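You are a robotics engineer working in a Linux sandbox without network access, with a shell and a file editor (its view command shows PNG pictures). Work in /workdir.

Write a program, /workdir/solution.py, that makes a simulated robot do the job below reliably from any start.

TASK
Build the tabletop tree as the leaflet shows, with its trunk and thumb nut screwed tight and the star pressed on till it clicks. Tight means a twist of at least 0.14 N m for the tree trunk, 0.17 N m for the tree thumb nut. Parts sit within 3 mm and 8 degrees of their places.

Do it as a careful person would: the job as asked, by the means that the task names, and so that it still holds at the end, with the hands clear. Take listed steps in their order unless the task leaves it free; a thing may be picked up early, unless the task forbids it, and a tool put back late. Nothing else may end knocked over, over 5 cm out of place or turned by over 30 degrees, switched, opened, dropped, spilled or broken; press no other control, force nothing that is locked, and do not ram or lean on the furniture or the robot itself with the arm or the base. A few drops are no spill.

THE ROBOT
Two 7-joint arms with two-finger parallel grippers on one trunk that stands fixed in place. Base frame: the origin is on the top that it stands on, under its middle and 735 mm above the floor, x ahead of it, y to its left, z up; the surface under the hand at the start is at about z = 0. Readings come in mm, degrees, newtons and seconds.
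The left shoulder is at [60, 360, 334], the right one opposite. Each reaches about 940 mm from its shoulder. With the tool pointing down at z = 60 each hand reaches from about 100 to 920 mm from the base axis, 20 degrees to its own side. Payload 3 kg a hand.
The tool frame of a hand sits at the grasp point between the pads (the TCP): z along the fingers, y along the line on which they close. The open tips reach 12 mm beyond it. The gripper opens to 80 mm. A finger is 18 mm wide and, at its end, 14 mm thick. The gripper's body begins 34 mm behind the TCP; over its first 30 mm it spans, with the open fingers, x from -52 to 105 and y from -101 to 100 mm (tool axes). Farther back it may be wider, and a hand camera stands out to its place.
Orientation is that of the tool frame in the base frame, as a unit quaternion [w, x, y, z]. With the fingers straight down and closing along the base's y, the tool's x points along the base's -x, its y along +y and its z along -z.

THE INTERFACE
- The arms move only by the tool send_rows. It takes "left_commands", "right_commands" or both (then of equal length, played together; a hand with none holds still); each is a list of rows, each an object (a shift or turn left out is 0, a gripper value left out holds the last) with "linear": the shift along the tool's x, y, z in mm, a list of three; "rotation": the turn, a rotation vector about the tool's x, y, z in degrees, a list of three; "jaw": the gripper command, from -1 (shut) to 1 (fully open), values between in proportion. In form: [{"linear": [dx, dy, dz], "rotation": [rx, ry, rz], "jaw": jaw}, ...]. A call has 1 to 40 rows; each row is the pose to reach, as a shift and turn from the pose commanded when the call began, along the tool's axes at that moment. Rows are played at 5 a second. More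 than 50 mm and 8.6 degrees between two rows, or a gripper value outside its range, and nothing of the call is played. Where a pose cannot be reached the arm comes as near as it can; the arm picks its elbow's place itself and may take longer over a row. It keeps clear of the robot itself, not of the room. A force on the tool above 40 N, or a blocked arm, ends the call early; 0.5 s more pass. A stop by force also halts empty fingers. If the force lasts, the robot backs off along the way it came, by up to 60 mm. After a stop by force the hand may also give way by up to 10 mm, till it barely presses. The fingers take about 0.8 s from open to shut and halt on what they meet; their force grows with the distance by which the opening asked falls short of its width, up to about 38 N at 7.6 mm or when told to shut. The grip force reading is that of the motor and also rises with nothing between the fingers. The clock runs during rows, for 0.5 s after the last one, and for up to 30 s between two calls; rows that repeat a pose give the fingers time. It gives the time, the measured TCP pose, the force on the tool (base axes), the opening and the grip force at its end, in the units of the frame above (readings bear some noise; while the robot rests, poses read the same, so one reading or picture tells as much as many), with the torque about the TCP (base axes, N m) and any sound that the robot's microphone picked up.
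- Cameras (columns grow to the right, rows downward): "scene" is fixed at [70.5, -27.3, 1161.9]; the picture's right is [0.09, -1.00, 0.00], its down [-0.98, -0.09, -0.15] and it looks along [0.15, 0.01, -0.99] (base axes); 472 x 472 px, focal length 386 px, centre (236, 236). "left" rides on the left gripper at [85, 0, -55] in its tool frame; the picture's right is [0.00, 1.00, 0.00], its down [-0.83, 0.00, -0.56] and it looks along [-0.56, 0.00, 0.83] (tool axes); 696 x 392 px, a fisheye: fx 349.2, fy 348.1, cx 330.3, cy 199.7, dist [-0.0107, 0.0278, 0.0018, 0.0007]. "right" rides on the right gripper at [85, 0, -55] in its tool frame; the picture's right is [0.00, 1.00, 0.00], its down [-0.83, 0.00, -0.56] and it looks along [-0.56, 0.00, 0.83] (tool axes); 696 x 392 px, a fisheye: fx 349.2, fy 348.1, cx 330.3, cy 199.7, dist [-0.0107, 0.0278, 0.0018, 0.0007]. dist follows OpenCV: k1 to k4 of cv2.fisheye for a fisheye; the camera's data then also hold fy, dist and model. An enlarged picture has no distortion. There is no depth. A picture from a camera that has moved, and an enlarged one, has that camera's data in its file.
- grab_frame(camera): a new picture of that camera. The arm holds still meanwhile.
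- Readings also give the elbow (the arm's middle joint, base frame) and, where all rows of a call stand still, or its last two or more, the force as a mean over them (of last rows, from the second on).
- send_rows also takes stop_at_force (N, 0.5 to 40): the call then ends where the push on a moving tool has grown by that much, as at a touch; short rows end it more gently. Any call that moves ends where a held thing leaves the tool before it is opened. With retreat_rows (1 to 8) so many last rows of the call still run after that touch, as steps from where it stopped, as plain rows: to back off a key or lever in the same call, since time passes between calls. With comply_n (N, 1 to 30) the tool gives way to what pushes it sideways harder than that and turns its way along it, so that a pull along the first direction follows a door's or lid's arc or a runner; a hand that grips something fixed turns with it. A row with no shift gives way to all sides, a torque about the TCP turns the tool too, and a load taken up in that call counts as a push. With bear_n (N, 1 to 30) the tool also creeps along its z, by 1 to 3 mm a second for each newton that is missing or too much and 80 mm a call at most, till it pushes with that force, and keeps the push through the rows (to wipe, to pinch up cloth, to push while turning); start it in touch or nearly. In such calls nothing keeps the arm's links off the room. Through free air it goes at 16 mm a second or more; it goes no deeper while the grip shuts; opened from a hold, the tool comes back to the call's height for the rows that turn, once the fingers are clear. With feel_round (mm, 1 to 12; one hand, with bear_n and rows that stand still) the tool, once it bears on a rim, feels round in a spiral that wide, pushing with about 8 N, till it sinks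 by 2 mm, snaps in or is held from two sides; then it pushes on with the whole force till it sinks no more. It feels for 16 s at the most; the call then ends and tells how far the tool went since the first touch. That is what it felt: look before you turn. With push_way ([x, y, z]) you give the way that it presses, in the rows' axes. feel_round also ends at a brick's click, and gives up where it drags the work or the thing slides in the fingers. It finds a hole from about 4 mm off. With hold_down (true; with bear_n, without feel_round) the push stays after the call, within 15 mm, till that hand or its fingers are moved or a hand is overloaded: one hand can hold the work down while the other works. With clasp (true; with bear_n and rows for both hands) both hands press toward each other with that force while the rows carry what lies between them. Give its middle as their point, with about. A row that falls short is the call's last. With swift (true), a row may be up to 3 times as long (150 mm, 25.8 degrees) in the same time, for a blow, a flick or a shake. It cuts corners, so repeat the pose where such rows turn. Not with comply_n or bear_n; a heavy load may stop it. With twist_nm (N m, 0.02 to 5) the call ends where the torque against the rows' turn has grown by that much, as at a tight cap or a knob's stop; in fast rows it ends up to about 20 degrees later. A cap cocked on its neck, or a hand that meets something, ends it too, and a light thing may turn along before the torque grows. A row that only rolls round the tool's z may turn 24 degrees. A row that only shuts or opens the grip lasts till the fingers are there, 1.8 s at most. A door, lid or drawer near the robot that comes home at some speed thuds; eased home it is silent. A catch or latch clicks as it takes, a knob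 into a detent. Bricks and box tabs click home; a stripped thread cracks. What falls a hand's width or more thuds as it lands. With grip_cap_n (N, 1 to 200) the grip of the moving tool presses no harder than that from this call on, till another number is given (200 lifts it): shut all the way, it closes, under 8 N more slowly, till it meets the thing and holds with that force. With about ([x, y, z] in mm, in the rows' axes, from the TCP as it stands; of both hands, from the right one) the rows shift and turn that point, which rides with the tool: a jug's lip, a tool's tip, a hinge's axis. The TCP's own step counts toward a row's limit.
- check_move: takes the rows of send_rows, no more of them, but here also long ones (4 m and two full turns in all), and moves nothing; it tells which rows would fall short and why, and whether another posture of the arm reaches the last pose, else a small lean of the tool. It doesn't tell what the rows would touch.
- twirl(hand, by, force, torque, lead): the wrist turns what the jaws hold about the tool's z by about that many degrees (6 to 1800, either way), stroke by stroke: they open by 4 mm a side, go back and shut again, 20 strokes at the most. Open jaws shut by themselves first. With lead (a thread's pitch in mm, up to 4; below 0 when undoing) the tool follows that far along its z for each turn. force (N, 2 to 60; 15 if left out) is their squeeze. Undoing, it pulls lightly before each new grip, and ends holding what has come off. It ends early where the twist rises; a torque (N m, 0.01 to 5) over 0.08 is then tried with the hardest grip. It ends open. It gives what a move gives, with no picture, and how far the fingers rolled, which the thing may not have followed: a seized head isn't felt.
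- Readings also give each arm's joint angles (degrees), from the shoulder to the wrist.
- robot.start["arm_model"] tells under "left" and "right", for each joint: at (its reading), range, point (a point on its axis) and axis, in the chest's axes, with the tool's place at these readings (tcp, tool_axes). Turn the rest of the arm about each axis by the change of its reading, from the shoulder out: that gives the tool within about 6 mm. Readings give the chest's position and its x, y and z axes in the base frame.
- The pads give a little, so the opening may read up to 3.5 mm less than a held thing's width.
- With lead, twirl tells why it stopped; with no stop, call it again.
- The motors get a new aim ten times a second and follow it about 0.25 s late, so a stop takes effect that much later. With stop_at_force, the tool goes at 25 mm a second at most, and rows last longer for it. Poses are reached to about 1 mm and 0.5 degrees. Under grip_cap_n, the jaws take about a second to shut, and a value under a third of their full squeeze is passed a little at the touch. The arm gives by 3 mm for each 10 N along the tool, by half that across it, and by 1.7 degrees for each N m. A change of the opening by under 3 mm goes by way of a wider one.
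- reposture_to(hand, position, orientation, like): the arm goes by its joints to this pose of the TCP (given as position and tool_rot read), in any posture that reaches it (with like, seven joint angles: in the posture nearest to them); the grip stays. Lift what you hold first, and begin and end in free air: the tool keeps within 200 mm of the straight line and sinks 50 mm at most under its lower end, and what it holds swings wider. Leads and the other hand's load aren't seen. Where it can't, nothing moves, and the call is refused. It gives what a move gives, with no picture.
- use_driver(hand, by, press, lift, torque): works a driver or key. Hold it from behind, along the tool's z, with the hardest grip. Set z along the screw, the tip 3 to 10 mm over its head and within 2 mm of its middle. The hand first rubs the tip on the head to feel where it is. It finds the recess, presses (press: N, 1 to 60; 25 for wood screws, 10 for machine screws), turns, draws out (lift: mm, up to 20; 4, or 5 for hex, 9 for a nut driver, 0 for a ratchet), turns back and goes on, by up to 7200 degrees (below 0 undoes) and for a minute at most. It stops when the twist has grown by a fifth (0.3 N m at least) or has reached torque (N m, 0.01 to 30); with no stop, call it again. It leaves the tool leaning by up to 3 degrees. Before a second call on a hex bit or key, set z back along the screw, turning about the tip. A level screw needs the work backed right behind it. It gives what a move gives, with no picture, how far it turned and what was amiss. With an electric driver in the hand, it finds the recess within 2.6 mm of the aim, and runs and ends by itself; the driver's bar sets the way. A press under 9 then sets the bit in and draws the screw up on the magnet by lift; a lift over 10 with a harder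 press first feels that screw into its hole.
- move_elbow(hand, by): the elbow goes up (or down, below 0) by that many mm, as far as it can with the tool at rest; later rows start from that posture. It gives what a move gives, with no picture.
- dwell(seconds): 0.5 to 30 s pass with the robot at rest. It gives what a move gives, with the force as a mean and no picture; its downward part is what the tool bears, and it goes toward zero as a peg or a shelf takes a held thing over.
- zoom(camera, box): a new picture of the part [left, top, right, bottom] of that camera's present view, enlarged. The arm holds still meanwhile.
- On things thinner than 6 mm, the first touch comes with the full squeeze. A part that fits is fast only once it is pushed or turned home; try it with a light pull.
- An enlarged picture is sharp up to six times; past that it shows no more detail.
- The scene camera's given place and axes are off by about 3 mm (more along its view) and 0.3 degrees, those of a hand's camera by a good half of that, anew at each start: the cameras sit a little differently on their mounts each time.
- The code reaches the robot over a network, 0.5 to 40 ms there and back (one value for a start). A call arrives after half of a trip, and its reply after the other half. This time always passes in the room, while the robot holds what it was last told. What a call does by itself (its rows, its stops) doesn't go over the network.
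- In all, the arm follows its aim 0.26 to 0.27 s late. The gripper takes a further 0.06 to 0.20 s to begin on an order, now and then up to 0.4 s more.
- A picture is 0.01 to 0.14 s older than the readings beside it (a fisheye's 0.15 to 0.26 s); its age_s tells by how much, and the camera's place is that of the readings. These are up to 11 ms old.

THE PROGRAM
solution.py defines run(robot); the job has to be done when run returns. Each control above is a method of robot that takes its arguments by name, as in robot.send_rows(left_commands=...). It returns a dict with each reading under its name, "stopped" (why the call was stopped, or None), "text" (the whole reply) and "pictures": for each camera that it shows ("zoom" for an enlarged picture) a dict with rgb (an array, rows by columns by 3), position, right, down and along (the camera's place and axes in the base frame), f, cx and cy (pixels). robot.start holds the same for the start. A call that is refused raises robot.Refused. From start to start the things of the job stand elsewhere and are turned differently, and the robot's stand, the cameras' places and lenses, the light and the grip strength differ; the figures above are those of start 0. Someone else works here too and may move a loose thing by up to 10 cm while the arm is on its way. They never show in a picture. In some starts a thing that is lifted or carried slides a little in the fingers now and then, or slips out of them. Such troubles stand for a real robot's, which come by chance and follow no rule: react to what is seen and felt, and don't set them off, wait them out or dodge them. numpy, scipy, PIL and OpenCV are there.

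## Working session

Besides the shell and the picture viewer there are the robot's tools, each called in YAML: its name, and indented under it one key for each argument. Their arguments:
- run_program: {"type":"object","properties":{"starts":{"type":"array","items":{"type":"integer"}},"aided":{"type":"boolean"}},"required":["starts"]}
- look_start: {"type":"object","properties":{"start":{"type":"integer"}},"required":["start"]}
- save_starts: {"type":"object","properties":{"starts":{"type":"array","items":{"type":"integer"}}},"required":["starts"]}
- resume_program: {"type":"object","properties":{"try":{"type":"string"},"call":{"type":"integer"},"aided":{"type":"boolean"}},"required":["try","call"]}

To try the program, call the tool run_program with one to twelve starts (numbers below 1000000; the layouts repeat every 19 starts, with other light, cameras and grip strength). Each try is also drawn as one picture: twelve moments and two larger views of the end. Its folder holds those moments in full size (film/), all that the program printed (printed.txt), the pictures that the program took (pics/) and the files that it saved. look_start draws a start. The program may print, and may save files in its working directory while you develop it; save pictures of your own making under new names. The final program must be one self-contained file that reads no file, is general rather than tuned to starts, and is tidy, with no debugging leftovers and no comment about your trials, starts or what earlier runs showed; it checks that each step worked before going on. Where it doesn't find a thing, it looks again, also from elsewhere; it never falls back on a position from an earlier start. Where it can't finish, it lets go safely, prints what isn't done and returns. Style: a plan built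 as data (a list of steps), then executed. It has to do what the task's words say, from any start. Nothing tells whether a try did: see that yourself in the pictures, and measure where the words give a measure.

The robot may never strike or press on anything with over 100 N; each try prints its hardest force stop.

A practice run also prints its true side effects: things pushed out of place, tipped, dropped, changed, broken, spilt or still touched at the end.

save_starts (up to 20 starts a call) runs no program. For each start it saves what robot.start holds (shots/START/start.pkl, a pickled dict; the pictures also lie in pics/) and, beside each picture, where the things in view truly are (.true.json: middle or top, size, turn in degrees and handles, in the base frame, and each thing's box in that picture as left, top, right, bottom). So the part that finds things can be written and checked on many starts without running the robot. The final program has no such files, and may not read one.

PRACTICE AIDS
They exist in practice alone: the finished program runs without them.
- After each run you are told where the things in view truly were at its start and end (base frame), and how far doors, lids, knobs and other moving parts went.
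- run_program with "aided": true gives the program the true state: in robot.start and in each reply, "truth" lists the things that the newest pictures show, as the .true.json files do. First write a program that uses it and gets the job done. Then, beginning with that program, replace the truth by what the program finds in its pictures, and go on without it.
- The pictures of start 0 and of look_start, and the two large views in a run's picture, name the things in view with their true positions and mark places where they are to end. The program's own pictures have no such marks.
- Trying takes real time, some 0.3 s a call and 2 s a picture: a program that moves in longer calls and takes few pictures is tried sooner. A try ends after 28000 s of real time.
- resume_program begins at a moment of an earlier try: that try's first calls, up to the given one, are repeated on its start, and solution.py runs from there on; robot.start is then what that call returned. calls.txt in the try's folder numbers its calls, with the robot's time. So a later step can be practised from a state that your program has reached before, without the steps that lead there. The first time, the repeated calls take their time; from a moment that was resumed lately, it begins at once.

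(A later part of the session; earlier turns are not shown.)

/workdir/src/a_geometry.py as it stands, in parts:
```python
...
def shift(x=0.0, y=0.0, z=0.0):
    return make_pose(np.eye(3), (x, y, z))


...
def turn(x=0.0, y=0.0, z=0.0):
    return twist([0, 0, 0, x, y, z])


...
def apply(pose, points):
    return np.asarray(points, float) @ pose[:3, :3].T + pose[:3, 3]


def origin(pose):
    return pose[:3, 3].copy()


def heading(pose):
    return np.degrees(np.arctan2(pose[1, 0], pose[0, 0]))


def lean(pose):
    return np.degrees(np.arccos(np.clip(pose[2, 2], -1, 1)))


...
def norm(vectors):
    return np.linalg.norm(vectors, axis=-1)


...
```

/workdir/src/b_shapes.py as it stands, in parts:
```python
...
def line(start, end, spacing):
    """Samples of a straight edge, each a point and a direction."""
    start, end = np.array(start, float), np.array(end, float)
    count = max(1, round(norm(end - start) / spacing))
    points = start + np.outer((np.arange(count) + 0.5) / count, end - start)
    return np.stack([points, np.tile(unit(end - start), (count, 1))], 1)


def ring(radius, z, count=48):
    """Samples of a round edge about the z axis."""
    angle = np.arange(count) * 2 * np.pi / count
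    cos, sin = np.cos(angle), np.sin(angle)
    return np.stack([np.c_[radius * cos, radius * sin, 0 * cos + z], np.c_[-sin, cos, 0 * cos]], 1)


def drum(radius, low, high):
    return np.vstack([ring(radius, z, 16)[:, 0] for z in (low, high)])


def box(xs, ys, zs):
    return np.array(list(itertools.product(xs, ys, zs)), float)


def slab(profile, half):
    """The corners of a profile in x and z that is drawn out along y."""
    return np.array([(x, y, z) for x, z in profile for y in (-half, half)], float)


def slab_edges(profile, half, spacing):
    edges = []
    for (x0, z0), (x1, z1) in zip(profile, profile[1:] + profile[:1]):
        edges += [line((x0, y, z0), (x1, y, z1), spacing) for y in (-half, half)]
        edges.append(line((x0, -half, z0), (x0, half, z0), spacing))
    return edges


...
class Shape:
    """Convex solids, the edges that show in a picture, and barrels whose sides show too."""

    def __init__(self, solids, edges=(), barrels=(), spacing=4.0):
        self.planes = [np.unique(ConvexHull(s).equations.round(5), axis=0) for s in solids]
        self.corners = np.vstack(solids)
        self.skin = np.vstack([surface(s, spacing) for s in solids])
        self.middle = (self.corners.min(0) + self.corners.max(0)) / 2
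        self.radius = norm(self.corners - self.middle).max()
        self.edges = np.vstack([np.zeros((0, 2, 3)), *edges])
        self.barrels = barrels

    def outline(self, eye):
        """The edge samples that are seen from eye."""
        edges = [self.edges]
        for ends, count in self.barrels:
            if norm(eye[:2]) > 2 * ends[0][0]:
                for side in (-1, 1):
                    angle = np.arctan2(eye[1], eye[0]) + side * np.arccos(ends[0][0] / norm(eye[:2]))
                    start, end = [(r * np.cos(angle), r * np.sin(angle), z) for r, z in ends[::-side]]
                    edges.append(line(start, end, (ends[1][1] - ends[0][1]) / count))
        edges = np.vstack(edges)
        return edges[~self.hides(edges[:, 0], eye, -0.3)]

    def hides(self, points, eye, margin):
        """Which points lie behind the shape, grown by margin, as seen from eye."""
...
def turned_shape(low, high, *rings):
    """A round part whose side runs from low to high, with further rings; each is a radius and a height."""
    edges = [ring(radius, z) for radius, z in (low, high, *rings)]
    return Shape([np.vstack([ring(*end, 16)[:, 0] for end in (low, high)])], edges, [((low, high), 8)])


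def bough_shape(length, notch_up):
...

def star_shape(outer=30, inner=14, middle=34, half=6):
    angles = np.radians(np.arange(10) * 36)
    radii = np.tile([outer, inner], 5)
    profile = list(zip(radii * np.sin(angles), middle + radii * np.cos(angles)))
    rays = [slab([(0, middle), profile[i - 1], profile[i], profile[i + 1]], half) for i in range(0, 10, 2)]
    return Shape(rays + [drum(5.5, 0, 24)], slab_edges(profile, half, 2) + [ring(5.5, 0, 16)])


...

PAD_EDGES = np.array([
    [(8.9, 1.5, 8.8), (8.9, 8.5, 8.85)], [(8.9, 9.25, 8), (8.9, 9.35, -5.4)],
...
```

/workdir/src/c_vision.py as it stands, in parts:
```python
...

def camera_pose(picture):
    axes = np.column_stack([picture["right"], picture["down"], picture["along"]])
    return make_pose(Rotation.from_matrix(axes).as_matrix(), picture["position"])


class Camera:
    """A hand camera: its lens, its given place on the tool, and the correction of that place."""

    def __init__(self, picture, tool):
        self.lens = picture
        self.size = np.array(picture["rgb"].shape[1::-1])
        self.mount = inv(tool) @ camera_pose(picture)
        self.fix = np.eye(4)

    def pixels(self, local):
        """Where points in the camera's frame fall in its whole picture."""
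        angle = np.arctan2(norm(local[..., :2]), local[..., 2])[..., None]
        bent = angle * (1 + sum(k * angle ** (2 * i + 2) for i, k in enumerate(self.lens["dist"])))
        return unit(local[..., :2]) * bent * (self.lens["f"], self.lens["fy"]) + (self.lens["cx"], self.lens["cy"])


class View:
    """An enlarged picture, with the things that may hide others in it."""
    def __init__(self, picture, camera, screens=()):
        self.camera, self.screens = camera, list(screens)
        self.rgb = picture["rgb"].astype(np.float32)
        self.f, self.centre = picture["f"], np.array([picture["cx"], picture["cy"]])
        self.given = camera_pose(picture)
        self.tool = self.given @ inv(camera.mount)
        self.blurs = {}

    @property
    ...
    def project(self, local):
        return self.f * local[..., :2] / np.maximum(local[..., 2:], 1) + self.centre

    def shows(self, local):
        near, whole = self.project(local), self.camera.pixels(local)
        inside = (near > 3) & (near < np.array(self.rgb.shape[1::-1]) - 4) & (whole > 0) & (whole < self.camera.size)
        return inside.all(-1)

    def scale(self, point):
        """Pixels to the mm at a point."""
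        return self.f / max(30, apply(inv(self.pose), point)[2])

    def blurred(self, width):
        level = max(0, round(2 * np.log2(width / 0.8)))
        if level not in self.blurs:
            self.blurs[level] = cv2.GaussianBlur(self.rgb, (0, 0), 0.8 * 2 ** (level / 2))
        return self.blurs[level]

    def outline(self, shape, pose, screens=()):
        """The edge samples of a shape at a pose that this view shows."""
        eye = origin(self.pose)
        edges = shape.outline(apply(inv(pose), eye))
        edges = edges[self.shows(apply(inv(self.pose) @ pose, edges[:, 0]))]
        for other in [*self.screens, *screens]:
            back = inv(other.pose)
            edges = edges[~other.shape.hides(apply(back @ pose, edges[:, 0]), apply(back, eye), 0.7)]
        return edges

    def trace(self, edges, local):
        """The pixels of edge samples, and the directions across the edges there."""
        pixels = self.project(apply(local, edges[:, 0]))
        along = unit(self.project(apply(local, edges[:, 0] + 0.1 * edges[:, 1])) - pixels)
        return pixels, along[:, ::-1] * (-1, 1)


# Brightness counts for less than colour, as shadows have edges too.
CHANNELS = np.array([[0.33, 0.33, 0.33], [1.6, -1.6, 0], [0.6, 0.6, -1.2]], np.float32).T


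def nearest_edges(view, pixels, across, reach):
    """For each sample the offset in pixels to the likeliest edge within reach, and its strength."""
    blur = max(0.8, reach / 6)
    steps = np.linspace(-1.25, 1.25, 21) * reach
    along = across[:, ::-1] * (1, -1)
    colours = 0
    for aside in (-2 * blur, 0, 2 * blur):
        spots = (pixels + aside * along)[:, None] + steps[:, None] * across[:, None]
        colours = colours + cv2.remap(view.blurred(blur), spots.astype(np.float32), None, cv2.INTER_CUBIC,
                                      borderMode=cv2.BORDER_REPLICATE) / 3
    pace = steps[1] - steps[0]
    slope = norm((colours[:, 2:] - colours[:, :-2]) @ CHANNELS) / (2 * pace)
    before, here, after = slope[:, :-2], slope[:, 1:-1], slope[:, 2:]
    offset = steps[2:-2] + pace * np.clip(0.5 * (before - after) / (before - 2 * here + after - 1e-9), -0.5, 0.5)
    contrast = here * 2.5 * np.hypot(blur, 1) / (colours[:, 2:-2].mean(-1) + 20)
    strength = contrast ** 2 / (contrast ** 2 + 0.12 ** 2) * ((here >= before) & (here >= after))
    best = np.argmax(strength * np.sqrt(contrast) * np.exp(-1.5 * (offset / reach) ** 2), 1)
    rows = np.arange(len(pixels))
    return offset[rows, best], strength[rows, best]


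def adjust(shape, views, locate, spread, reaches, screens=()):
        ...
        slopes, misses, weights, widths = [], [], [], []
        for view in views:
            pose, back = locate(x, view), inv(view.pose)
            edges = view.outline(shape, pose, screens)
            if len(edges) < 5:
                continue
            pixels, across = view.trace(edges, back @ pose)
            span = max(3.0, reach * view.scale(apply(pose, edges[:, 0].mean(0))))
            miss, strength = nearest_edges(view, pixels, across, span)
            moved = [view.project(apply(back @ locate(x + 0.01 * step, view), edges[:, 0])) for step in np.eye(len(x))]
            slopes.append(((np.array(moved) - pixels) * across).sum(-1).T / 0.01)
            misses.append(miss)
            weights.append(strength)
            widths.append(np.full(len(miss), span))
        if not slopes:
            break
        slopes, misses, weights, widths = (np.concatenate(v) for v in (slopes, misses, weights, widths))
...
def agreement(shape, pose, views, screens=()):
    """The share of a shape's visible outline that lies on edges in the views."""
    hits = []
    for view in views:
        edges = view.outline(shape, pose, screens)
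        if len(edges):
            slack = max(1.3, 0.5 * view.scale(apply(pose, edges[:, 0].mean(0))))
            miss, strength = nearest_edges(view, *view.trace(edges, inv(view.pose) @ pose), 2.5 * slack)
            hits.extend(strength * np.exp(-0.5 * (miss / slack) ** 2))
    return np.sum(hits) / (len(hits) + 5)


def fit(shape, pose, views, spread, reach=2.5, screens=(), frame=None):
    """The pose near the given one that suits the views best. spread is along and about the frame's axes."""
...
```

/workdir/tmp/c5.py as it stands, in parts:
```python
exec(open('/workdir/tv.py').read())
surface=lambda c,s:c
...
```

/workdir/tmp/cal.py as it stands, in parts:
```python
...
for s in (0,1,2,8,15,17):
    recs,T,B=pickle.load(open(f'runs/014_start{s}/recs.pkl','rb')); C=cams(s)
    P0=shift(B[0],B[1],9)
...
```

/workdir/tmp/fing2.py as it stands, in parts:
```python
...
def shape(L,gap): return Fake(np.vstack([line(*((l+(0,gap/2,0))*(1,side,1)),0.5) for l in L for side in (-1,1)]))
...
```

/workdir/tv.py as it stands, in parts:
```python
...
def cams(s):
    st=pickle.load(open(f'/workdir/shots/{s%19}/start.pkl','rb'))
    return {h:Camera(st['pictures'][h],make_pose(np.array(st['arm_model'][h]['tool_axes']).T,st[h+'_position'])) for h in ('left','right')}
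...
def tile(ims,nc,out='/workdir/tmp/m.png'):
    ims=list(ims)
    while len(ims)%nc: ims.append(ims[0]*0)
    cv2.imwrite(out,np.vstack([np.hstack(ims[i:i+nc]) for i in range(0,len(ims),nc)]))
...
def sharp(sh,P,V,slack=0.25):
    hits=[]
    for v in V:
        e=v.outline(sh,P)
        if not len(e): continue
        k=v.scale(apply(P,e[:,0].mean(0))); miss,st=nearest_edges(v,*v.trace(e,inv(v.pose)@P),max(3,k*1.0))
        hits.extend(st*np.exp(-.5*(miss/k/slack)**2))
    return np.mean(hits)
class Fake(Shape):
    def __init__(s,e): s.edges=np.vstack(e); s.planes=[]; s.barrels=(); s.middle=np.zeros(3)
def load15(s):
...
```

View /workdir/tmp/m.png

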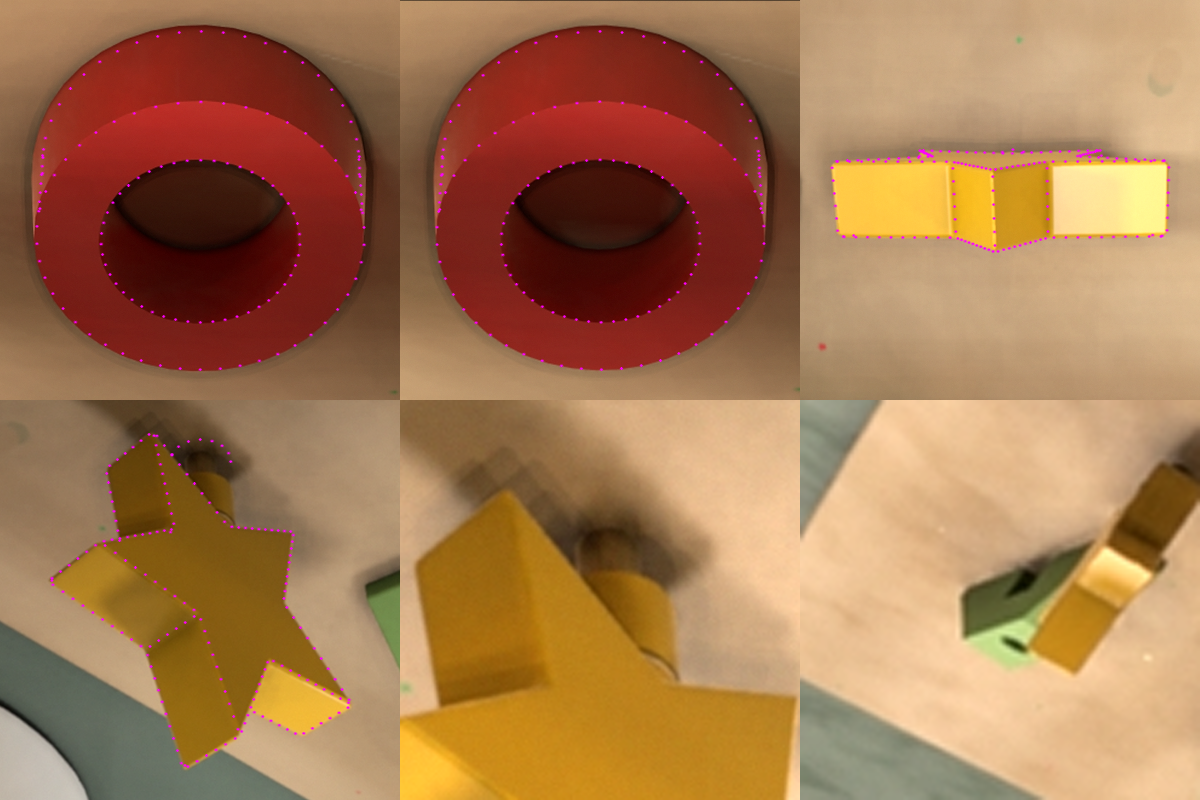

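```bash
cd /workdir && python - <<'E'
s=open('src/b_shapes.py').read()
s=s.replace("ends[::-side]","ends[::side]")
s=s.replace('''    """Convex solids, the edges that show in a picture, and barrels whose sides show too."""

    def __init__(self, solids, edges=(), barrels=(), spacing=4.0):
''','''    """Convex solids, the edges that show in a picture, and barrels whose sides show too.

    A dark shape is known to be darker than what lies around it.
    """

    def __init__(self, solids, edges=(), barrels=(), dark=False, spacing=4.0):
''').replace("        self.barrels = barrels\n","        self.barrels, self.dark = barrels, dark\n")
a=s.index('def star_shape'); b=s.index('PAD_EDGES =')
s=s[:a]+'''def star_shape():
    angles, radii = np.radians(np.arange(10) * 36), np.tile([29.6, 13.3], 5)
    profile = list(zip(radii * np.sin(angles), 26 + radii * np.cos(angles)))
    rays = [slab([(0, 26), profile[i - 1], profile[i], profile[i + 1]], 5.9) for i in range(0, 10, 2)]
    return Shape(rays + [drum(5.5, 0, 16)], slab_edges(profile, 5.9, 2) + [ring(5.5, 0, 16)])


def rod_shape(low, top, count, *solids):
    """A 6 mm rod with a chamfered tip."""
    edges = [ring(1.9, top, 24), ring(2.9, top - 1.5, 32)]
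    return [drum(2.9, low, top - 1.5), *solids], edges, [(((2.9, low), (2.9, top - 1.5)), count)]


def trunk_shape():
    solids, edges, barrels = rod_shape(FOOT_TOP, TRUNK_TOP, 70, drum(13.9, 0, FOOT_TOP))
    edges += [ring(13.9, 0), ring(13.9, FOOT_TOP)]
    return Shape(solids, edges, barrels + [(((13.9, 0), (13.9, FOOT_TOP)), 12)], spacing=3)


BASE_TOP, STUD_TOP, FOOT_TOP, TRUNK_TOP = 26, 10, 26, 197
BASE = Shape([drum(75, 0, BASE_TOP)], [ring(75, BASE_TOP, 120), ring(75, 0, 120)], dark=True, spacing=6)
STUD = Shape(*rod_shape(0, STUD_TOP, 16))
ROD_TIP = Shape(*rod_shape(TRUNK_TOP - 50, TRUNK_TOP, 40))
TRUNK, STAR = trunk_shape(), star_shape()
COLLAR = turned_shape((27, 0), (25, 20), (15.2, 0), (15.2, 20))
BEAD = turned_shape((12, 0.8), (12, 13.2), (4.3, 0), (4.3, 14), (3.5, 0.8), (3.5, 13.2))
NUT = turned_shape((12.2, 0.6), (12.2, 9.4), (11.85, 0), (11.85, 10), (4.05, 0), (4.05, 10))

'''+s[b:]
open('src/b_shapes.py','w').write(s)
s=open('src/c_vision.py').read()
s=s.replace("def nearest_edges(view, pixels, across, reach):","def nearest_edges(view, pixels, across, reach, dark):")
s=s.replace('''    slope = norm((colours[:, 2:] - colours[:, :-2]) @ CHANNELS) / (2 * pace)
''','''    rise = (colours[:, 2:] - colours[:, :-2]) @ CHANNELS / (2 * pace)
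    slope = np.maximum(rise[..., 0], 0) if dark else norm(rise)
''').replace("nearest_edges(view, pixels, across, span)","nearest_edges(view, pixels, across, span, shape.dark)").replace("2.5 * slack)","2.5 * slack, shape.dark)")
open('src/c_vision.py','w').write(s)
s=open('tv.py').read()
s=s.replace("max(3,k*1.0))","max(3,k*1.0),sh.dark)").replace("s.planes=[];","s.planes=[]; s.dark=False;")
s+='''
LEN=dict(longest=190,long=155,short=120,shortest=85)
def truepose(t):
    c=np.array(t['centre'],float); n=t['name']
    h={'collar':10,'bough':13,'bead':7,'trunk':98.5,'nut':5,'star':28}.get(n.split()[-1],0)
    return shift(*c)@turn(z=t['yaw'])@shift(z=-h)
'''
open('tv.py','w').write(s)
E
cat > tmp/col.py <<'E'
exec(open('/workdir/tv.py').read())
im=np.full((900,1600,3),255,np.uint8)
COL=dict(dark=(0,90,0),pale=(0,220,0),bead=(200,120,0),nut=(0,200,255),star=(0,130,255),collar=(0,0,255),trunk=(40,40,120),board=(200,0,200),mat=(120,120,120),base=(255,220,0),leaf=(0,0,0))
for s in (0,1,2,8,15,17):
    recs,T,B=pickle.load(open(f'runs/014_start{s}/recs.pkl','rb')); C=cams(s)
    for h in C:
        V=[View(r['pic'],C[h]) for r in recs if r['tag']=='survey' and r['hand']==h]
        S=[]
        for t in T:
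            n=t['name']; P=truepose(t)
            if 'bough' in n: k=n.split()[1]; pts=[(x,0,26) for x in (-30,-14,14,30)]+[(x,y,13) for x in (-16,16) for y in (-7,7)]
            elif 'bead' in n or 'nut' in n: k=n.split()[-1]; pts=ring(8,14 if k=='bead' else 10,4)[:,0]
            elif 'collar' in n: k='collar'; pts=ring(20,20,4)[:,0]
            elif 'trunk' in n: k='trunk'; pts=ring(9,26,4)[:,0]
            elif 'star' in n: k='star'; pts=[(x,0,36) for x in (-15,0,15)]
            else: continue
            S+=[(k,p) for p in apply(P,pts)]
        S+=[('base',B+p) for p in ring(40,0,5)[:,0]]+[('board',B+p) for p in ring(100,-26,12)[:,0]]+[('mat',(x,y,0)) for x in (60,) for y in (-200,-150,150,200)]+[('mat',(x,B[1]+y,0)) for x in (250,350) for y in (-460,480)]+[('leaf',B+(168+1.5,y,-23)) for y in (-150,-50,50,150)]
        R=[]
        for v in V:
            L=apply(inv(v.pose),np.array([p for k,p in S])); ok=v.shows(L); px=v.project(L).round().astype(int)
            for (k,p),o,q in zip(S,ok,px):
                if o: c=np.log(v.blurred(1.6)[q[1],q[0]]+5); R.append((k,c[0]-c[1],c[2]-c[1]))
        ref=np.median([r[1:] for r in R if r[0]=='board'],0); print(s,h,ref,np.median([r[1:] for r in R if r[0]=='leaf'],0))
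        for k,a,b in R:
            cv2.circle(im,(int(300+a*300),int(200-b*400)),2,COL[k],-1); cv2.circle(im,(int(1200+(a-ref[0])*300),int(350-(b-ref[1])*400)),2,COL[k],-1)
for x0,y0 in ((300,200),(1200,350)):
    for a in np.arange(-1,1.3,.25): cv2.line(im,(int(x0+a*300),0),(int(x0+a*300),900),(220,220,220) if a else (0,0,0))
    for b in np.arange(-1.75,1,.25): cv2.line(im,(x0-300,int(y0-b*400)),(x0+400,int(y0-b*400)),(220,220,220) if b else (0,0,0))
for i,k in enumerate(COL): cv2.putText(im,k,(720,30+25*i),0,.7,COL[k],2)
cv2.imwrite('tmp/m.png',im)
E
python tmp/col.py
```

```text
0 left [ 0.23 -0.29] [ 0.18 -0.21]
0 right [ 0.2  -0.26] [ 0.11 -0.14]
1 left [ 0.16 -0.25] [ 0.06 -0.1 ]
1 right [ 0.19 -0.27] [ 0.08 -0.11]
2 left [ 0.15 -0.24] [ 0.04 -0.08]
2 right [ 0.16 -0.21] [ 0.05 -0.05]
8 left [ 0.2  -0.28] [ 0.1  -0.13]
8 right [ 0.21 -0.32] [ 0.1  -0.13]
15 left [ 0.16 -0.24] [ 0.03 -0.12]
15 right [ 0.11 -0.21] [-0.01 -0.04]
17 left [ 0.13 -0.2 ] [ 0.02 -0.05]
17 right [ 0.16 -0.25] [ 0.05 -0.08]
```

View /workdir/tmp/m.png

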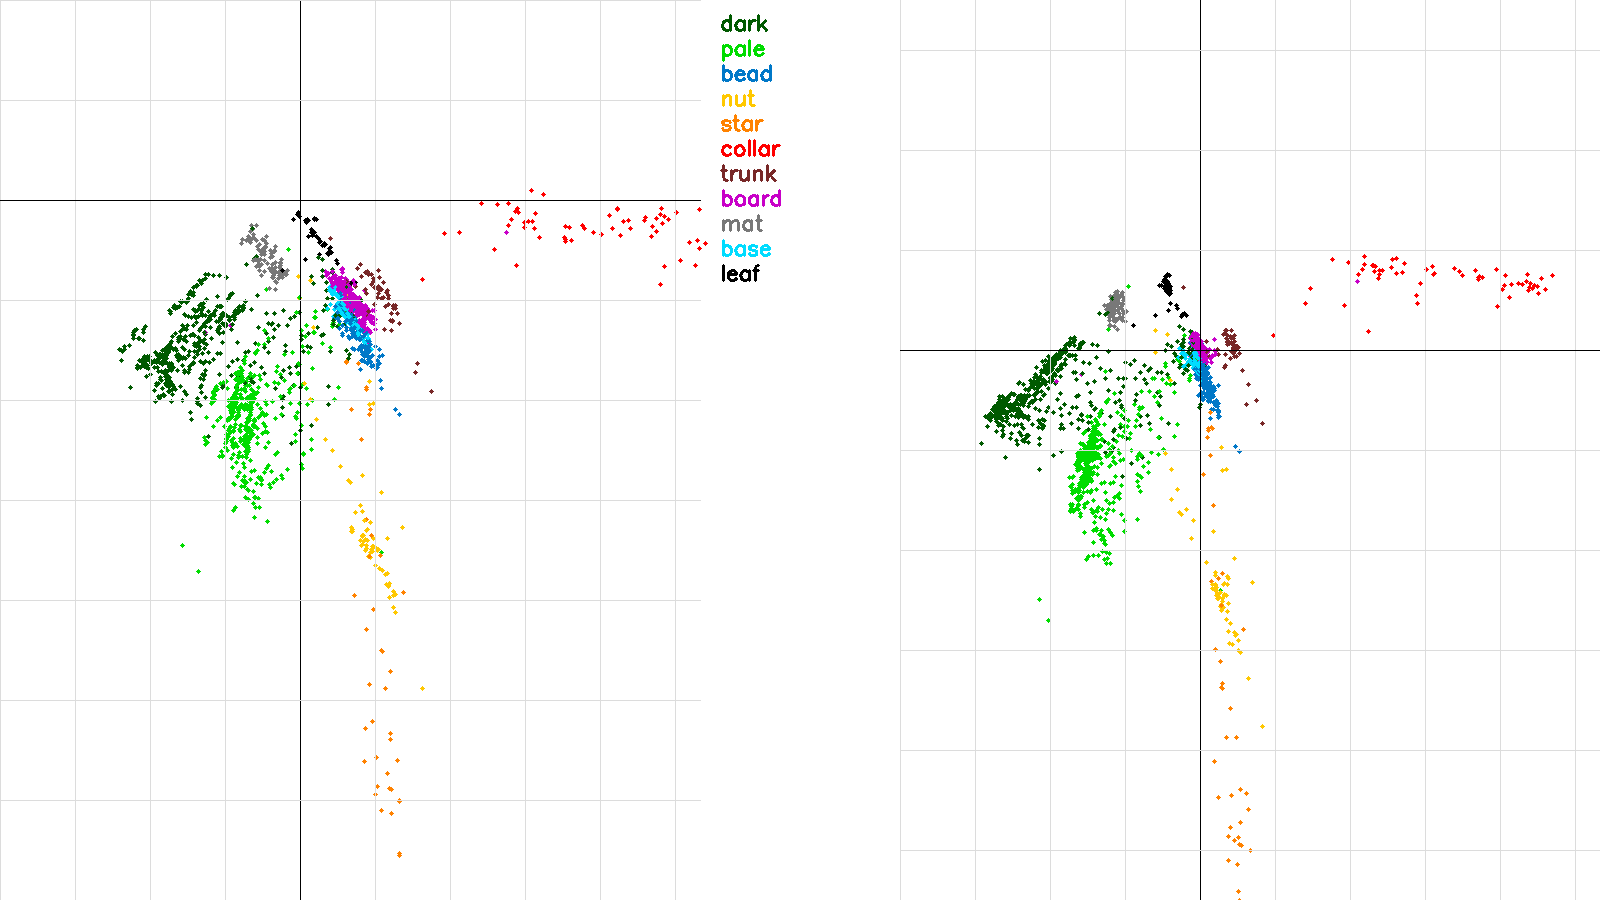

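```bash
cd /workdir && python - <<'E'
s=open('src/c_vision.py').read()
s=s.replace('''        self.fix = np.eye(4)

''','''        self.fix = np.eye(4)
        self.wood = np.zeros(2)

''',1)
s=s.replace('''    """A hand camera: its lens, its given place on the tool, and the correction of that place."""''','''    """A hand camera: its lens, its place on the tool with a correction, and how it sees the board's wood."""''')
s=s.replace('''        self.blurs = {}
''','''        self.blurs, self.grains = {}, {}
''')
s=s.replace('''    def outline(self, shape, pose, screens=()):
        """The edge samples''','''    def grain(self, scale):
        """How much the picture is shrunk to 1.5 pixels a mm, and its edges' doubled directions there."""
        shrink = 1.5 ** -max(0, round(np.log(scale / 1.5) / np.log(1.5)))
        if shrink not in self.grains:
            small = cv2.resize(self.rgb, None, fx=shrink, fy=shrink, interpolation=cv2.INTER_AREA)
            small = cv2.GaussianBlur(small, (0, 0), 0.9)
            level = small.mean(-1, keepdims=True) + 20
            dy, dx = (d @ CHANNELS / level for d in np.gradient(small, axis=(0, 1)))
            xx, yy, xy = (dx * dx).sum(-1), (dy * dy).sum(-1), (dx * dy).sum(-1)
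            grain = np.dstack([xx - yy, 2 * xy]) / (xx + yy + 0.03 ** 2)[..., None]
            self.grains[shrink] = cv2.GaussianBlur(grain, (0, 0), 0.8)
        return shrink, self.grains[shrink]

    def colours(self, pixels):
        """The colours at pixels, of any number."""
        x, y = np.moveaxis(np.clip(pixels.round().astype(int), 0, np.array(self.rgb.shape[1::-1]) - 1), -1, 0)
        return self.blurred(1.1)[y, x]

    def matches(self, colour, points):
        """Which points of the room show in this view with a colour, and which show at all."""
        local = apply(inv(self.pose), points)
        rgb, shown = self.colours(self.project(local)), self.shows(local)
        red, blue = np.moveaxis(tint(rgb) - self.camera.wood, -1, 0)
        return COLOURS[colour](red, blue, rgb.min(-1) > 235) & shown, shown

    def outline(self, shape, pose, screens=()):
        """The edge samples''')
s=s.replace('''# Brightness counts for less than colour, as shadows have edges too.
CHANNELS = np.array([[0.33, 0.33, 0.33], [1.6, -1.6, 0], [0.6, 0.6, -1.2]], np.float32).T


''','')
s=s.replace('''

def camera_pose''','''
# Brightness counts for less than colour, as shadows have edges too.
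CHANNELS = np.array([[0.33, 0.33, 0.33], [1.6, -1.6, 0], [0.6, 0.6, -1.2]], np.float32).T

# Colours by how much redder and bluer they are than the board, and whether they glare.
COLOURS = {
    "dark": lambda r, b, glare: (r + b < -0.33) & (b - r > 0.25),
    "pale": lambda r, b, glare: (r + b < -0.33) & (b - r <= 0.25) & (r < -0.2),
    "gold": lambda r, b, glare: (b < -0.3) & (r > -0.18) | glare,
    "red": lambda r, b, glare: (r > 0.25) & (b > -0.05),
    "wood": lambda r, b, glare: (abs(r - 0.05) < 0.17) & (b > -0.3) & (b - r < 0.16),
    "board": lambda r, b, glare: np.hypot(r, b) < 0.09,
    "paper": lambda r, b, glare: np.hypot(r + 0.11, b - 0.16) < 0.08,
    "mat": lambda r, b, glare: np.hypot(r + 0.28, b - 0.11) < 0.11,
}


def tint(rgb):
    return np.log((rgb[..., ::2] + 5) / (rgb[..., 1:2] + 5))


def camera_pose''',1)
s=s.rstrip('\n')+'''


def grid(*reaches, step=1.5):
    """Shifts along x, y and z, each up to its reach."""
    return box(*(np.arange(-(reach // step), reach // step + 1) * step for reach in reaches))


def sweep(shape, pose, view, shifts, screens=()):
    """A quick measure of agreement for each of many shifts of a pose."""
    edges = view.outline(shape, pose, screens)
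    if len(edges) < 12:
        return np.zeros(len(shifts))
    edges = edges[np.linspace(0, len(edges) - 1, min(len(edges), 70)).astype(int)]
    back = inv(view.pose)
    across = view.trace(edges, back @ pose)[1]
    doubled = np.c_[across[:, 0] ** 2 - across[:, 1] ** 2, 2 * across.prod(1)].astype(np.float32)
    shrink, grain = view.grain(view.scale(apply(pose, edges[:, 0].mean(0))))
    local = (shifts @ back[:3, :3].T).astype(np.float32)[:, None] + apply(back @ pose, edges[:, 0]).astype(np.float32)
    pixels = ((view.project(local) + 0.5) * shrink - 0.5).astype(np.float32)
    return np.einsum("mnk,nk->m", cv2.remap(grain, pixels, None, cv2.INTER_LINEAR), doubled) / (len(edges) + 5)


def search(shape, poses, views, shifts, screens=()):
    """The best shift of each pose, as (score, pose), the best first."""
    found = []
    for pose in poses:
        scores = sum(sweep(shape, pose, view, shifts, screens) for view in views) / len(views)
        found.append((scores.max(), shift(*shifts[scores.argmax()]) @ pose))
    return sorted(found, key=lambda item: -item[0])


'''
open('src/c_vision.py','w').write(s)
s=open('src/b_shapes.py').read()
s=s.replace("PAD_EDGES =",'''LEAFLET = Shape([slab([(0, 0), (193, 265), (205, 0)], 210)],
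                [line((0, -210, 0), (0, 210, 0), 5)] + [line((0, y, 0), (193, y, 265), 5) for y in (-210, 210)],
                spacing=10)

PAD_EDGES =''',1).replace("(4.05, 10))\n\n","(4.05, 10))\n")
open('src/b_shapes.py','w').write(s)
E
cat > src/d_scene.py <<'E'
# ---------------------------------------------------------------- the table and what is on it

BOARD_TOP, CLUTTER_TOP = 9, 80
FOUND = 0.5  # the agreement from which a thing counts as seen


@dataclass(eq=False)
class Thing:
    """rests are the ways it can lie on a floor at z = 0, the usual one first."""
    shape: Shape
    pose: np.ndarray = None
    name: str = ""
    colour: str = "wood"
    rests: list = field(default_factory=list)

    @property
    def middle(self):
        return apply(self.pose, self.shape.middle)

    def overlaps(self, other, depth=2.5):
        for a, b in ((self, other), (other, self)):
            points = apply(inv(a.pose) @ b.pose, b.shape.skin)
            if any(((points @ p[:, :3].T + p[:, 3]).max(1) < -depth).any() for p in a.shape.planes):
                return True
        return norm(self.middle - other.middle) < 12 and self.shape.radius < 2 * other.shape.radius < 4 * self.shape.radius


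def resting(shape, *turns):
    """Poses that set a shape, turned in these ways, on z = 0 with its middle over the origin."""
    poses = [way @ shift(*-shape.middle) for way in turns]
    return [shift(z=-apply(pose, shape.corners)[:, 2].min()) @ pose for pose in poses]


class Floor:
    """The height of the table cell by cell: the mat, the board on it, and unknown things."""
    STEP, CORNER, CELLS = 4, np.array([-40, -800]), (220, 400)

    def __init__(self, views):
        seen = {colour: self.map(views, colour, z) for colour, z in (("board", BOARD_TOP), ("mat", 0))}
        self.board = self.largest(seen["board"] & ~seen["mat"], 3)
        rim = cv2.convexHull(cv2.findNonZero(self.board.astype(np.uint8)))
        self.board = cv2.fillConvexPoly(np.zeros(self.CELLS, np.uint8), rim, 1) > 0
        table = self.opened(seen["mat"], 7) | self.board
        clutter = self.opened(~table, 15)
        self.heights = np.where(clutter, CLUTTER_TOP, self.board * BOARD_TOP)
        self.low, self.high = (pick(self.points(0)[table], 0)[:2] for pick in (np.min, np.max))

    def points(self, z):
        cells = np.moveaxis(np.indices(self.CELLS), 0, -1) * self.STEP + self.CORNER
        return np.dstack([cells, np.zeros(self.CELLS) + z])

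    def map(self, views, colour, z):
        return np.any([view.matches(colour, self.points(z))[0] for view in views], 0)

    @staticmethod
    def opened(mask, size):
        disc = cv2.getStructuringElement(cv2.MORPH_ELLIPSE, (size, size))
        return cv2.morphologyEx(mask.astype(np.uint8), cv2.MORPH_OPEN, disc) > 0

    def largest(self, mask, size):
        _, labels, stats, _ = cv2.connectedComponentsWithStats(self.opened(mask, size).astype(np.uint8))
        return labels == 1 + np.argmax(np.r_[stats[1:, cv2.CC_STAT_AREA], 0])

    def at(self, points):
        cells = np.round((np.asarray(points)[..., :2] - self.CORNER) / self.STEP).astype(int)
        return self.heights[tuple(np.moveaxis(np.clip(cells, 0, np.array(self.CELLS) - 1), -1, 0))]


def patches(view, colour, floor, known):
    """The patches of a colour that no known thing explains, as points a little above the table."""
    rows, columns = np.mgrid[:view.rgb.shape[0]:2, :view.rgb.shape[1]:2]
    rays = np.dstack([(np.dstack([columns, rows]) - view.centre) / view.f, np.ones(rows.shape)]) @ view.pose[:3, :3].T
    eye = origin(view.pose)
    points = eye + rays * ((BOARD_TOP + 14 - eye[2]) / np.minimum(rays[..., 2:], -0.1))
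    mask = view.matches(colour, points)[0]
    for thing in [*known, *view.screens]:
        back = inv(thing.pose)
        mask[mask] = ~thing.shape.hides(apply(back, points[mask]), apply(back, eye), 4)
    count, labels = cv2.connectedComponents(Floor.opened(mask, 3).astype(np.uint8))
    for label in range(1, count):
        patch = points[labels == label]
        middle = patch.mean(0)
        if len(patch) * 4 / view.scale(middle) ** 2 > 150 and floor.at(middle) <= BOARD_TOP + BASE_TOP:
            yield patch


def strip(patch):
    """The middle, heading and length of the fullest straight strip in a patch."""
    best = None
    for yaw in range(0, 180, 3):
        across = apply(turn(z=-yaw), patch)[:, 1]
        order = np.sort(across)
        counts = np.searchsorted(order, order + 16) - np.arange(len(order))
        if best is None or counts.max() > best[0]:
            best = counts.max(), abs(across - order[counts.argmax()] - 8) < 20
    middle, size, yaw = cv2.minAreaRect(patch[best[1], :2].astype(np.float32))
    return np.array(middle), yaw + 90 * (size[1] > size[0]), max(size)


def guesses(thing, rest, views, floor, known):
    """Rough poses for a thing in one of its rests, each with the view that suggests it."""
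    def standing(place, yaws):
        return [shift(place[0], place[1], floor.at(place) % CLUTTER_TOP) @ turn(z=yaw) @ rest for yaw in yaws]

    long = thing.colour in ("dark", "pale")
    yaws = range(0, 360, 12) if lean(rest) > 1 and lean(rest) < 179 or thing.shape is STAR else [0]
    if thing.colour == "wood":
        for place in grid(450, 800, 0, step=90)[:, :2] + (400, 0):
            near = [view for view in views if view.shows(apply(inv(view.pose), [*place, 20]))]
            for view in sorted(near, key=lambda v: norm(origin(v.pose)[:2] - place))[:2]:
                yield from ((view, *hit) for hit in peaks(thing.shape, standing(place, yaws), view, floor))
        return
    for view in views:
        for patch in patches(view, thing.colour, floor, known):
            place = patch.mean(0)
            if long:
                place, yaw, length = strip(patch)
                if abs(length - np.ptp(thing.shape.corners[:, 0])) > 28:
                    continue
                yaws = [yaw + side + d for side in (0, 180)[:1 + (abs(rest[2, 1]) > 0.5)] for d in (-4, -2, 0, 2, 4)]
            reach = 24 if thing.shape is STAR else 13
            yield view, *search(thing.shape, standing(place, yaws), [view], grid(reach, reach, 0))[0]


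def peaks(shape, poses, view, floor):
    """The good places for a shape within a tile of the table."""
    shifts = grid(48, 48, 0, step=1.6)
    free = floor.at(origin(poses[0]) + shifts) < CLUTTER_TOP
    if not free.any():
        return
    scores = np.array([sweep(shape, pose, view, shifts) for pose in poses]) * free
    for _ in range(3):
        way, spot = np.unravel_index(scores.argmax(), scores.shape)
        yield scores[way, spot], shift(*shifts[spot]) @ poses[way]
        scores[:, norm(shifts - shifts[spot]) < 18] = 0


def colour_share(thing, pose, view, screens):
    """How much of what shows of a thing at a pose has its colour."""
    eye = origin(view.pose)
    points = thing.shape.skin[::len(thing.shape.skin) // 150 + 1]
    points = apply(pose, points[thing.shape.hides(points, apply(inv(pose), eye), -1.5)])
    for other in [*view.screens, *screens]:
        points = points[~other.shape.hides(apply(inv(other.pose), points), apply(inv(other.pose), eye), 1)]
    match, shown = view.matches(thing.colour, points)
    return match.sum() / (shown.sum() + 1)


def likeness(thing, pose, view, screens):
    """How well a thing at a pose explains a view, by its edges and its colour."""
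    return agreement(thing.shape, pose, [view], screens) * min(1, colour_share(thing, pose, view, screens) / 0.55)


def settle(thing, pose, view, screens=(), reach=3.0):
    """Fits a thing on the table, lying level unless a slant suits the view clearly better."""
    level = fit(thing.shape, pose, [view], (4, 4, 1.5, 0.05, 0.05, 3), reach, screens)
    score = likeness(thing, level, view, screens)
    if score > 0.25 and thing.shape.radius < 100:
        slanted = fit(thing.shape, level, [view], (4, 4, 3, 6, 6, 3), 2 * reach, screens)
        better = likeness(thing, slanted, view, screens)
        if better > score + 0.04:
            return better, slanted
    return score, level


def find(things, views, floor, known, usual=True):
    """Gives a pose to those things that the views show, in their usual rests or in the others."""
    finds = []
    for thing in {thing.shape: thing for thing in things}.values():
        rough = [guess for rest in (thing.rests[:1] if usual else thing.rests[1:])
                 for guess in guesses(thing, rest, views, floor, known) if guess[1] > 0.22]
        for view, _, pose in sorted(rough, key=lambda guess: -guess[1])[:14]:
            if not any(Thing(thing.shape, pose).overlaps(other, 6) for other in known):
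                score, pose = settle(thing, pose, view, known)
                shown = len(view.outline(thing.shape, pose, known)) / len(thing.shape.outline(apply(inv(pose), origin(view.pose))))
                finds.append((score * min(1, shown / 0.8), Thing(thing.shape, pose)))
    taken = list(known)
    for score, found in sorted(finds, key=lambda item: -item[0]):
        wanted = [thing for thing in things if thing.shape is found.shape and thing.pose is None]
        LOG.append((score, found, bool(wanted), any(found.overlaps(other, 4) for other in taken)))
        if wanted and score > FOUND and not any(found.overlaps(other, 4) for other in taken):
            wanted[0].pose = found.pose
            taken.append(wanted[0])


def find_leaflet(views, floor):
    """The leaflet's pose, from its lower edge: the near side of the largest patch of paper."""
    paper = floor.largest(floor.map(views, "paper", BOARD_TOP) & floor.board, 3)
    points = floor.points(BOARD_TOP)[paper]
    if len(points) < 500:
        return None
    edge = points[points[:, 0] < points[:, 0].min() + 30]
    start = shift(edge[:, 0].min(), (edge[:, 1].min() + edge[:, 1].max()) / 2, BOARD_TOP)
    return search(LEAFLET, [start @ turn(z=yaw) for yaw in range(-12, 13, 2)], views, grid(16, 24, 0, step=2))[0][1]


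def wood_tint(views):
    """The tint of the board, which is the commonest warm one."""
    tints = np.vstack([tint(view.blurred(2)[::8, ::8]).reshape(-1, 2) for view in views])
    warm = tints[(tints[:, 0] > 0.03) & (tints[:, 0] - tints[:, 1] > 0.22)]
    middle = np.median(warm, 0)
    for reach in (0.12, 0.08, 0.05, 0.05):
        middle = warm[norm(warm - middle) < reach].mean(0)
    return middle


LOG = []
E
cat >> tv.py <<'E'
def kit():
    U,SIDE,FLIP=np.eye(4),turn(x=90),turn(x=180)
    K=[Thing(BASE,None,'base','wood',resting(BASE,U)),Thing(TRUNK,None,'tree trunk','wood',resting(TRUNK,U,turn(x=93.5))),Thing(COLLAR,None,'tree collar','red',resting(COLLAR,U,FLIP,SIDE)),Thing(NUT,None,'tree thumb nut','gold',resting(NUT,U,SIDE)),Thing(STAR,None,'tree star','gold',[shift(z=8)]+resting(STAR,SIDE))]
    K+=[Thing(BEAD,None,'wooden bead','wood',resting(BEAD,U,SIDE)) for i in range(3)]
    for n,l in LEN.items():
        for c in ('dark','pale'):
            sh=bough_shape(l,c=='dark'); K.append(Thing(sh,None,f'{n} {c} bough',c,resting(sh,U,SIDE,FLIP)))
    return K
E
cat > tmp/det.py <<'E'
exec(open('/workdir/tv.py').read())
ims=[]
for s in map(int,sys.argv[1:]):
    recs,T,B=pickle.load(open(f'runs/014_start{s}/recs.pkl','rb')); C=cams(s); t=time.time()
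    V=[View(r['pic'],C[r['hand']]) for r in recs if r['tag']=='survey']
    for h in C: C[h].wood=wood_tint([v for v in V if v.camera is C[h] and abs(apply(v.pose,[(348-v.centre[0])/v.f*500,0,500])[1])<230])
    F=Floor(V); L=Thing(LEAFLET,find_leaflet(V,F)); print(s,[C[h].wood for h in C],F.low,F.high,'leaf',origin(L.pose)-B,heading(L.pose),'%.1fs'%(time.time()-t))
    ims.append(cv2.resize((np.sqrt(F.heights)*28).astype(np.uint8),None,fx=1.3,fy=1.3))
    K=kit(); t=time.time(); LOG.clear()
    find(K,V,F,[L]); print('%.1fs'%(time.time()-t))
    miss=[k for k in K if k.pose is None]
    if miss: find(miss,V,F,[L]+[k for k in K if k.pose is not None],False); print('%.1fs'%(time.time()-t))
    out=[]
    for k in K:
        if k.pose is None: out.append(f'MISSING {k.name}'); continue
        e=min(([k.middle-t['centre'],t['tilt']] for t in T if t['name']==k.name),key=lambda a:norm(a[0]),default=[k.middle-B+[0,0,13],0])
        sc=[x[0] for x in LOG if x[1].pose is k.pose][0]
        out.append('%s %.2f e%.0f'%(k.name.replace('tree ','').replace(' bough',''),sc,norm(e[0]))+(' tilt %.0f/%.0f'%(lean(k.pose),e[1]) if lean(k.pose)>1 or e[1] else ''))
    print('  ',' | '.join(out))
    nm={k.shape:k.name for k in K}
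    print('   false:',[(nm[x[1].shape],round(float(x[0]),2),x[1].middle.round().tolist()) for x in LOG if not x[3] and not any(x[1].pose is k.pose for k in K)][:3])
tile(ims,3)
E
python tmp/det.py 0 1 2 8 15 17
```

```text
0 [array([ 0.22, -0.29], dtype=float32), array([ 0.19, -0.26], dtype=float32)] [ -36. -800.] [744. 536.] leaf [170.  -6. -26.] 0.0 3.5s
49.1s
51.9s
   base 0.80 e3 tilt 6/0 | trunk 0.73 e2 | collar 0.89 e3 | thumb nut 0.83 e3 | star 0.83 e2 | wooden bead 0.86 e4 tilt 6/0 | wooden bead 0.86 e3 | wooden bead 0.84 e5 | longest dark 0.86 e3 | longest pale 0.88 e1 | long dark 0.86 e2 | long pale 0.88 e3 | MISSING short dark bough | short pale 0.89 e2 | shortest dark 0.91 e4 | shortest pale 0.88 e1
   false: [('shortest dark bough', 0.69, [252.0, -62.0, 22.0]), ('shortest dark bough', 0.67, [248.0, -94.0, 22.0]), ('tree trunk', 0.38, [455.0, -168.0, 107.0])]
1 [array([ 0.16, -0.25], dtype=float32), array([ 0.19, -0.28], dtype=float32)] [ -40. -712.] [744. 632.] leaf [166.   0. -26.] 0.0 2.7s
50.8s
   base 0.63 e4 | trunk 0.79 e3 | collar 0.94 e3 | thumb nut 0.87 e3 | star 0.81 e3 | wooden bead 0.86 e3 tilt 8/0 | wooden bead 0.86 e14 | wooden bead 0.84 e3 | longest dark 0.93 e3 | longest pale 0.93 e3 | long dark 0.86 e4 tilt 2/0 | long pale 0.92 e3 | short dark 0.92 e3 | short pale 0.90 e9 tilt 4/6 | shortest dark 0.90 e4 | shortest pale 0.90 e3
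   false: [('wooden bead', 0.83, [176.0, -129.0, 6.0]), ('wooden bead', 0.81, [177.0, -131.0, 15.0]), ('tree star', 0.51, [216.0, -272.0, 45.0])]
2 [array([ 0.14, -0.23], dtype=float32), array([ 0.15, -0.21], dtype=float32)] [ -36. -620.] [740. 740.] leaf [166.  -2. -26.] 0.0 2.8s
53.2s
   base 0.69 e4 | trunk 0.88 e5 | collar 0.89 e4 | thumb nut 0.88 e4 | star 0.90 e2 tilt 2/0 | wooden bead 0.86 e5 | wooden bead 0.85 e5 | wooden bead 0.84 e4 | longest dark 0.91 e2 | longest pale 0.92 e3 tilt 2/0 | long dark 0.91 e3 | long pale 0.93 e5 | short dark 0.88 e3 | short pale 0.90 e5 | shortest dark 0.84 e3 | shortest pale 0.90 e5
   false: [('tree trunk', 0.44, [545.0, -139.0, 107.0]), ('tree thumb nut', 0.4, [253.0, -153.0, 13.0]), ('tree thumb nut', 0.36, [268.0, -153.0, 13.0])]
8 [array([ 0.19, -0.28], dtype=float32), array([ 0.21, -0.31], dtype=float32)] [ -36. -668.] [748. 688.] leaf [166.  -4. -26.] 0.0 3.1s
53.0s
   base 0.64 e6 | trunk 0.78 e7 tilt 1/0 | collar 0.91 e3 | thumb nut 0.90 e7 | star 0.87 e2 | wooden bead 0.85 e1 | wooden bead 0.83 e1 | wooden bead 0.82 e2 | longest dark 0.91 e1 | longest pale 0.92 e2 | long dark 0.88 e1 | long pale 0.89 e3 | short dark 0.91 e3 | short pale 0.90 e6 tilt 10/10 | shortest dark 0.82 e1 | shortest pale 0.88 e1
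   false: [('tree thumb nut', 0.36, [276.0, -206.0, 13.0]), ('tree star', 0.0, [544.0, -256.0, 45.0])]
15 [array([ 0.16, -0.24], dtype=float32), array([ 0.11, -0.21], dtype=float32)] [ -40. -720.] [744. 648.] leaf [166.  -2. -26.] 0.0 2.7s
50.2s
   base 0.74 e3 tilt 8/0 | trunk 0.78 e2 | collar 0.93 e1 | thumb nut 0.92 e9 | star 0.88 e2 | wooden bead 0.85 e9 | wooden bead 0.85 e3 | wooden bead 0.83 e2 | longest dark 0.87 e4 tilt 3/0 | longest pale 0.85 e1 tilt 4/0 | long dark 0.88 e4 | long pale 0.93 e3 | short dark 0.87 e7 | short pale 0.81 e1 | shortest dark 0.86 e7 | shortest pale 0.91 e2
   false: [('tree trunk', 0.34, [285.0, -334.0, 107.0]), ('tree star', 0.33, [274.0, -14.0, 45.0]), ('tree trunk', 0.24, [516.0, 503.0, 98.0])]
17 [array([ 0.13, -0.2 ], dtype=float32), array([ 0.16, -0.25], dtype=float32)] [ -36. -768.] [744. 592.] leaf [166.  -4. -26.] 0.0 2.9s
47.6s
51.2s
   base 0.79 e5 tilt 7/0 | trunk 0.54 e2 | collar 0.87 e3 | thumb nut 0.88 e1 | star 0.81 e1 | wooden bead 0.85 e10 | wooden bead 0.79 e2 | wooden bead 0.79 e2 | longest dark 0.89 e2 | longest pale 0.86 e2 | long dark 0.89 e3 | long pale 0.90 e2 | short dark 0.88 e3 | short pale 0.84 e1 | shortest dark 0.80 e5 tilt 87/98 | shortest pale 0.81 e2
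   false: [('shortest dark bough', 0.45, [141.0, 70.0, 13.0]), ('tree star', 0.4, [313.0, -266.0, 45.0]), ('tree trunk', 0.39, [451.0, -134.0, 107.0])]
```

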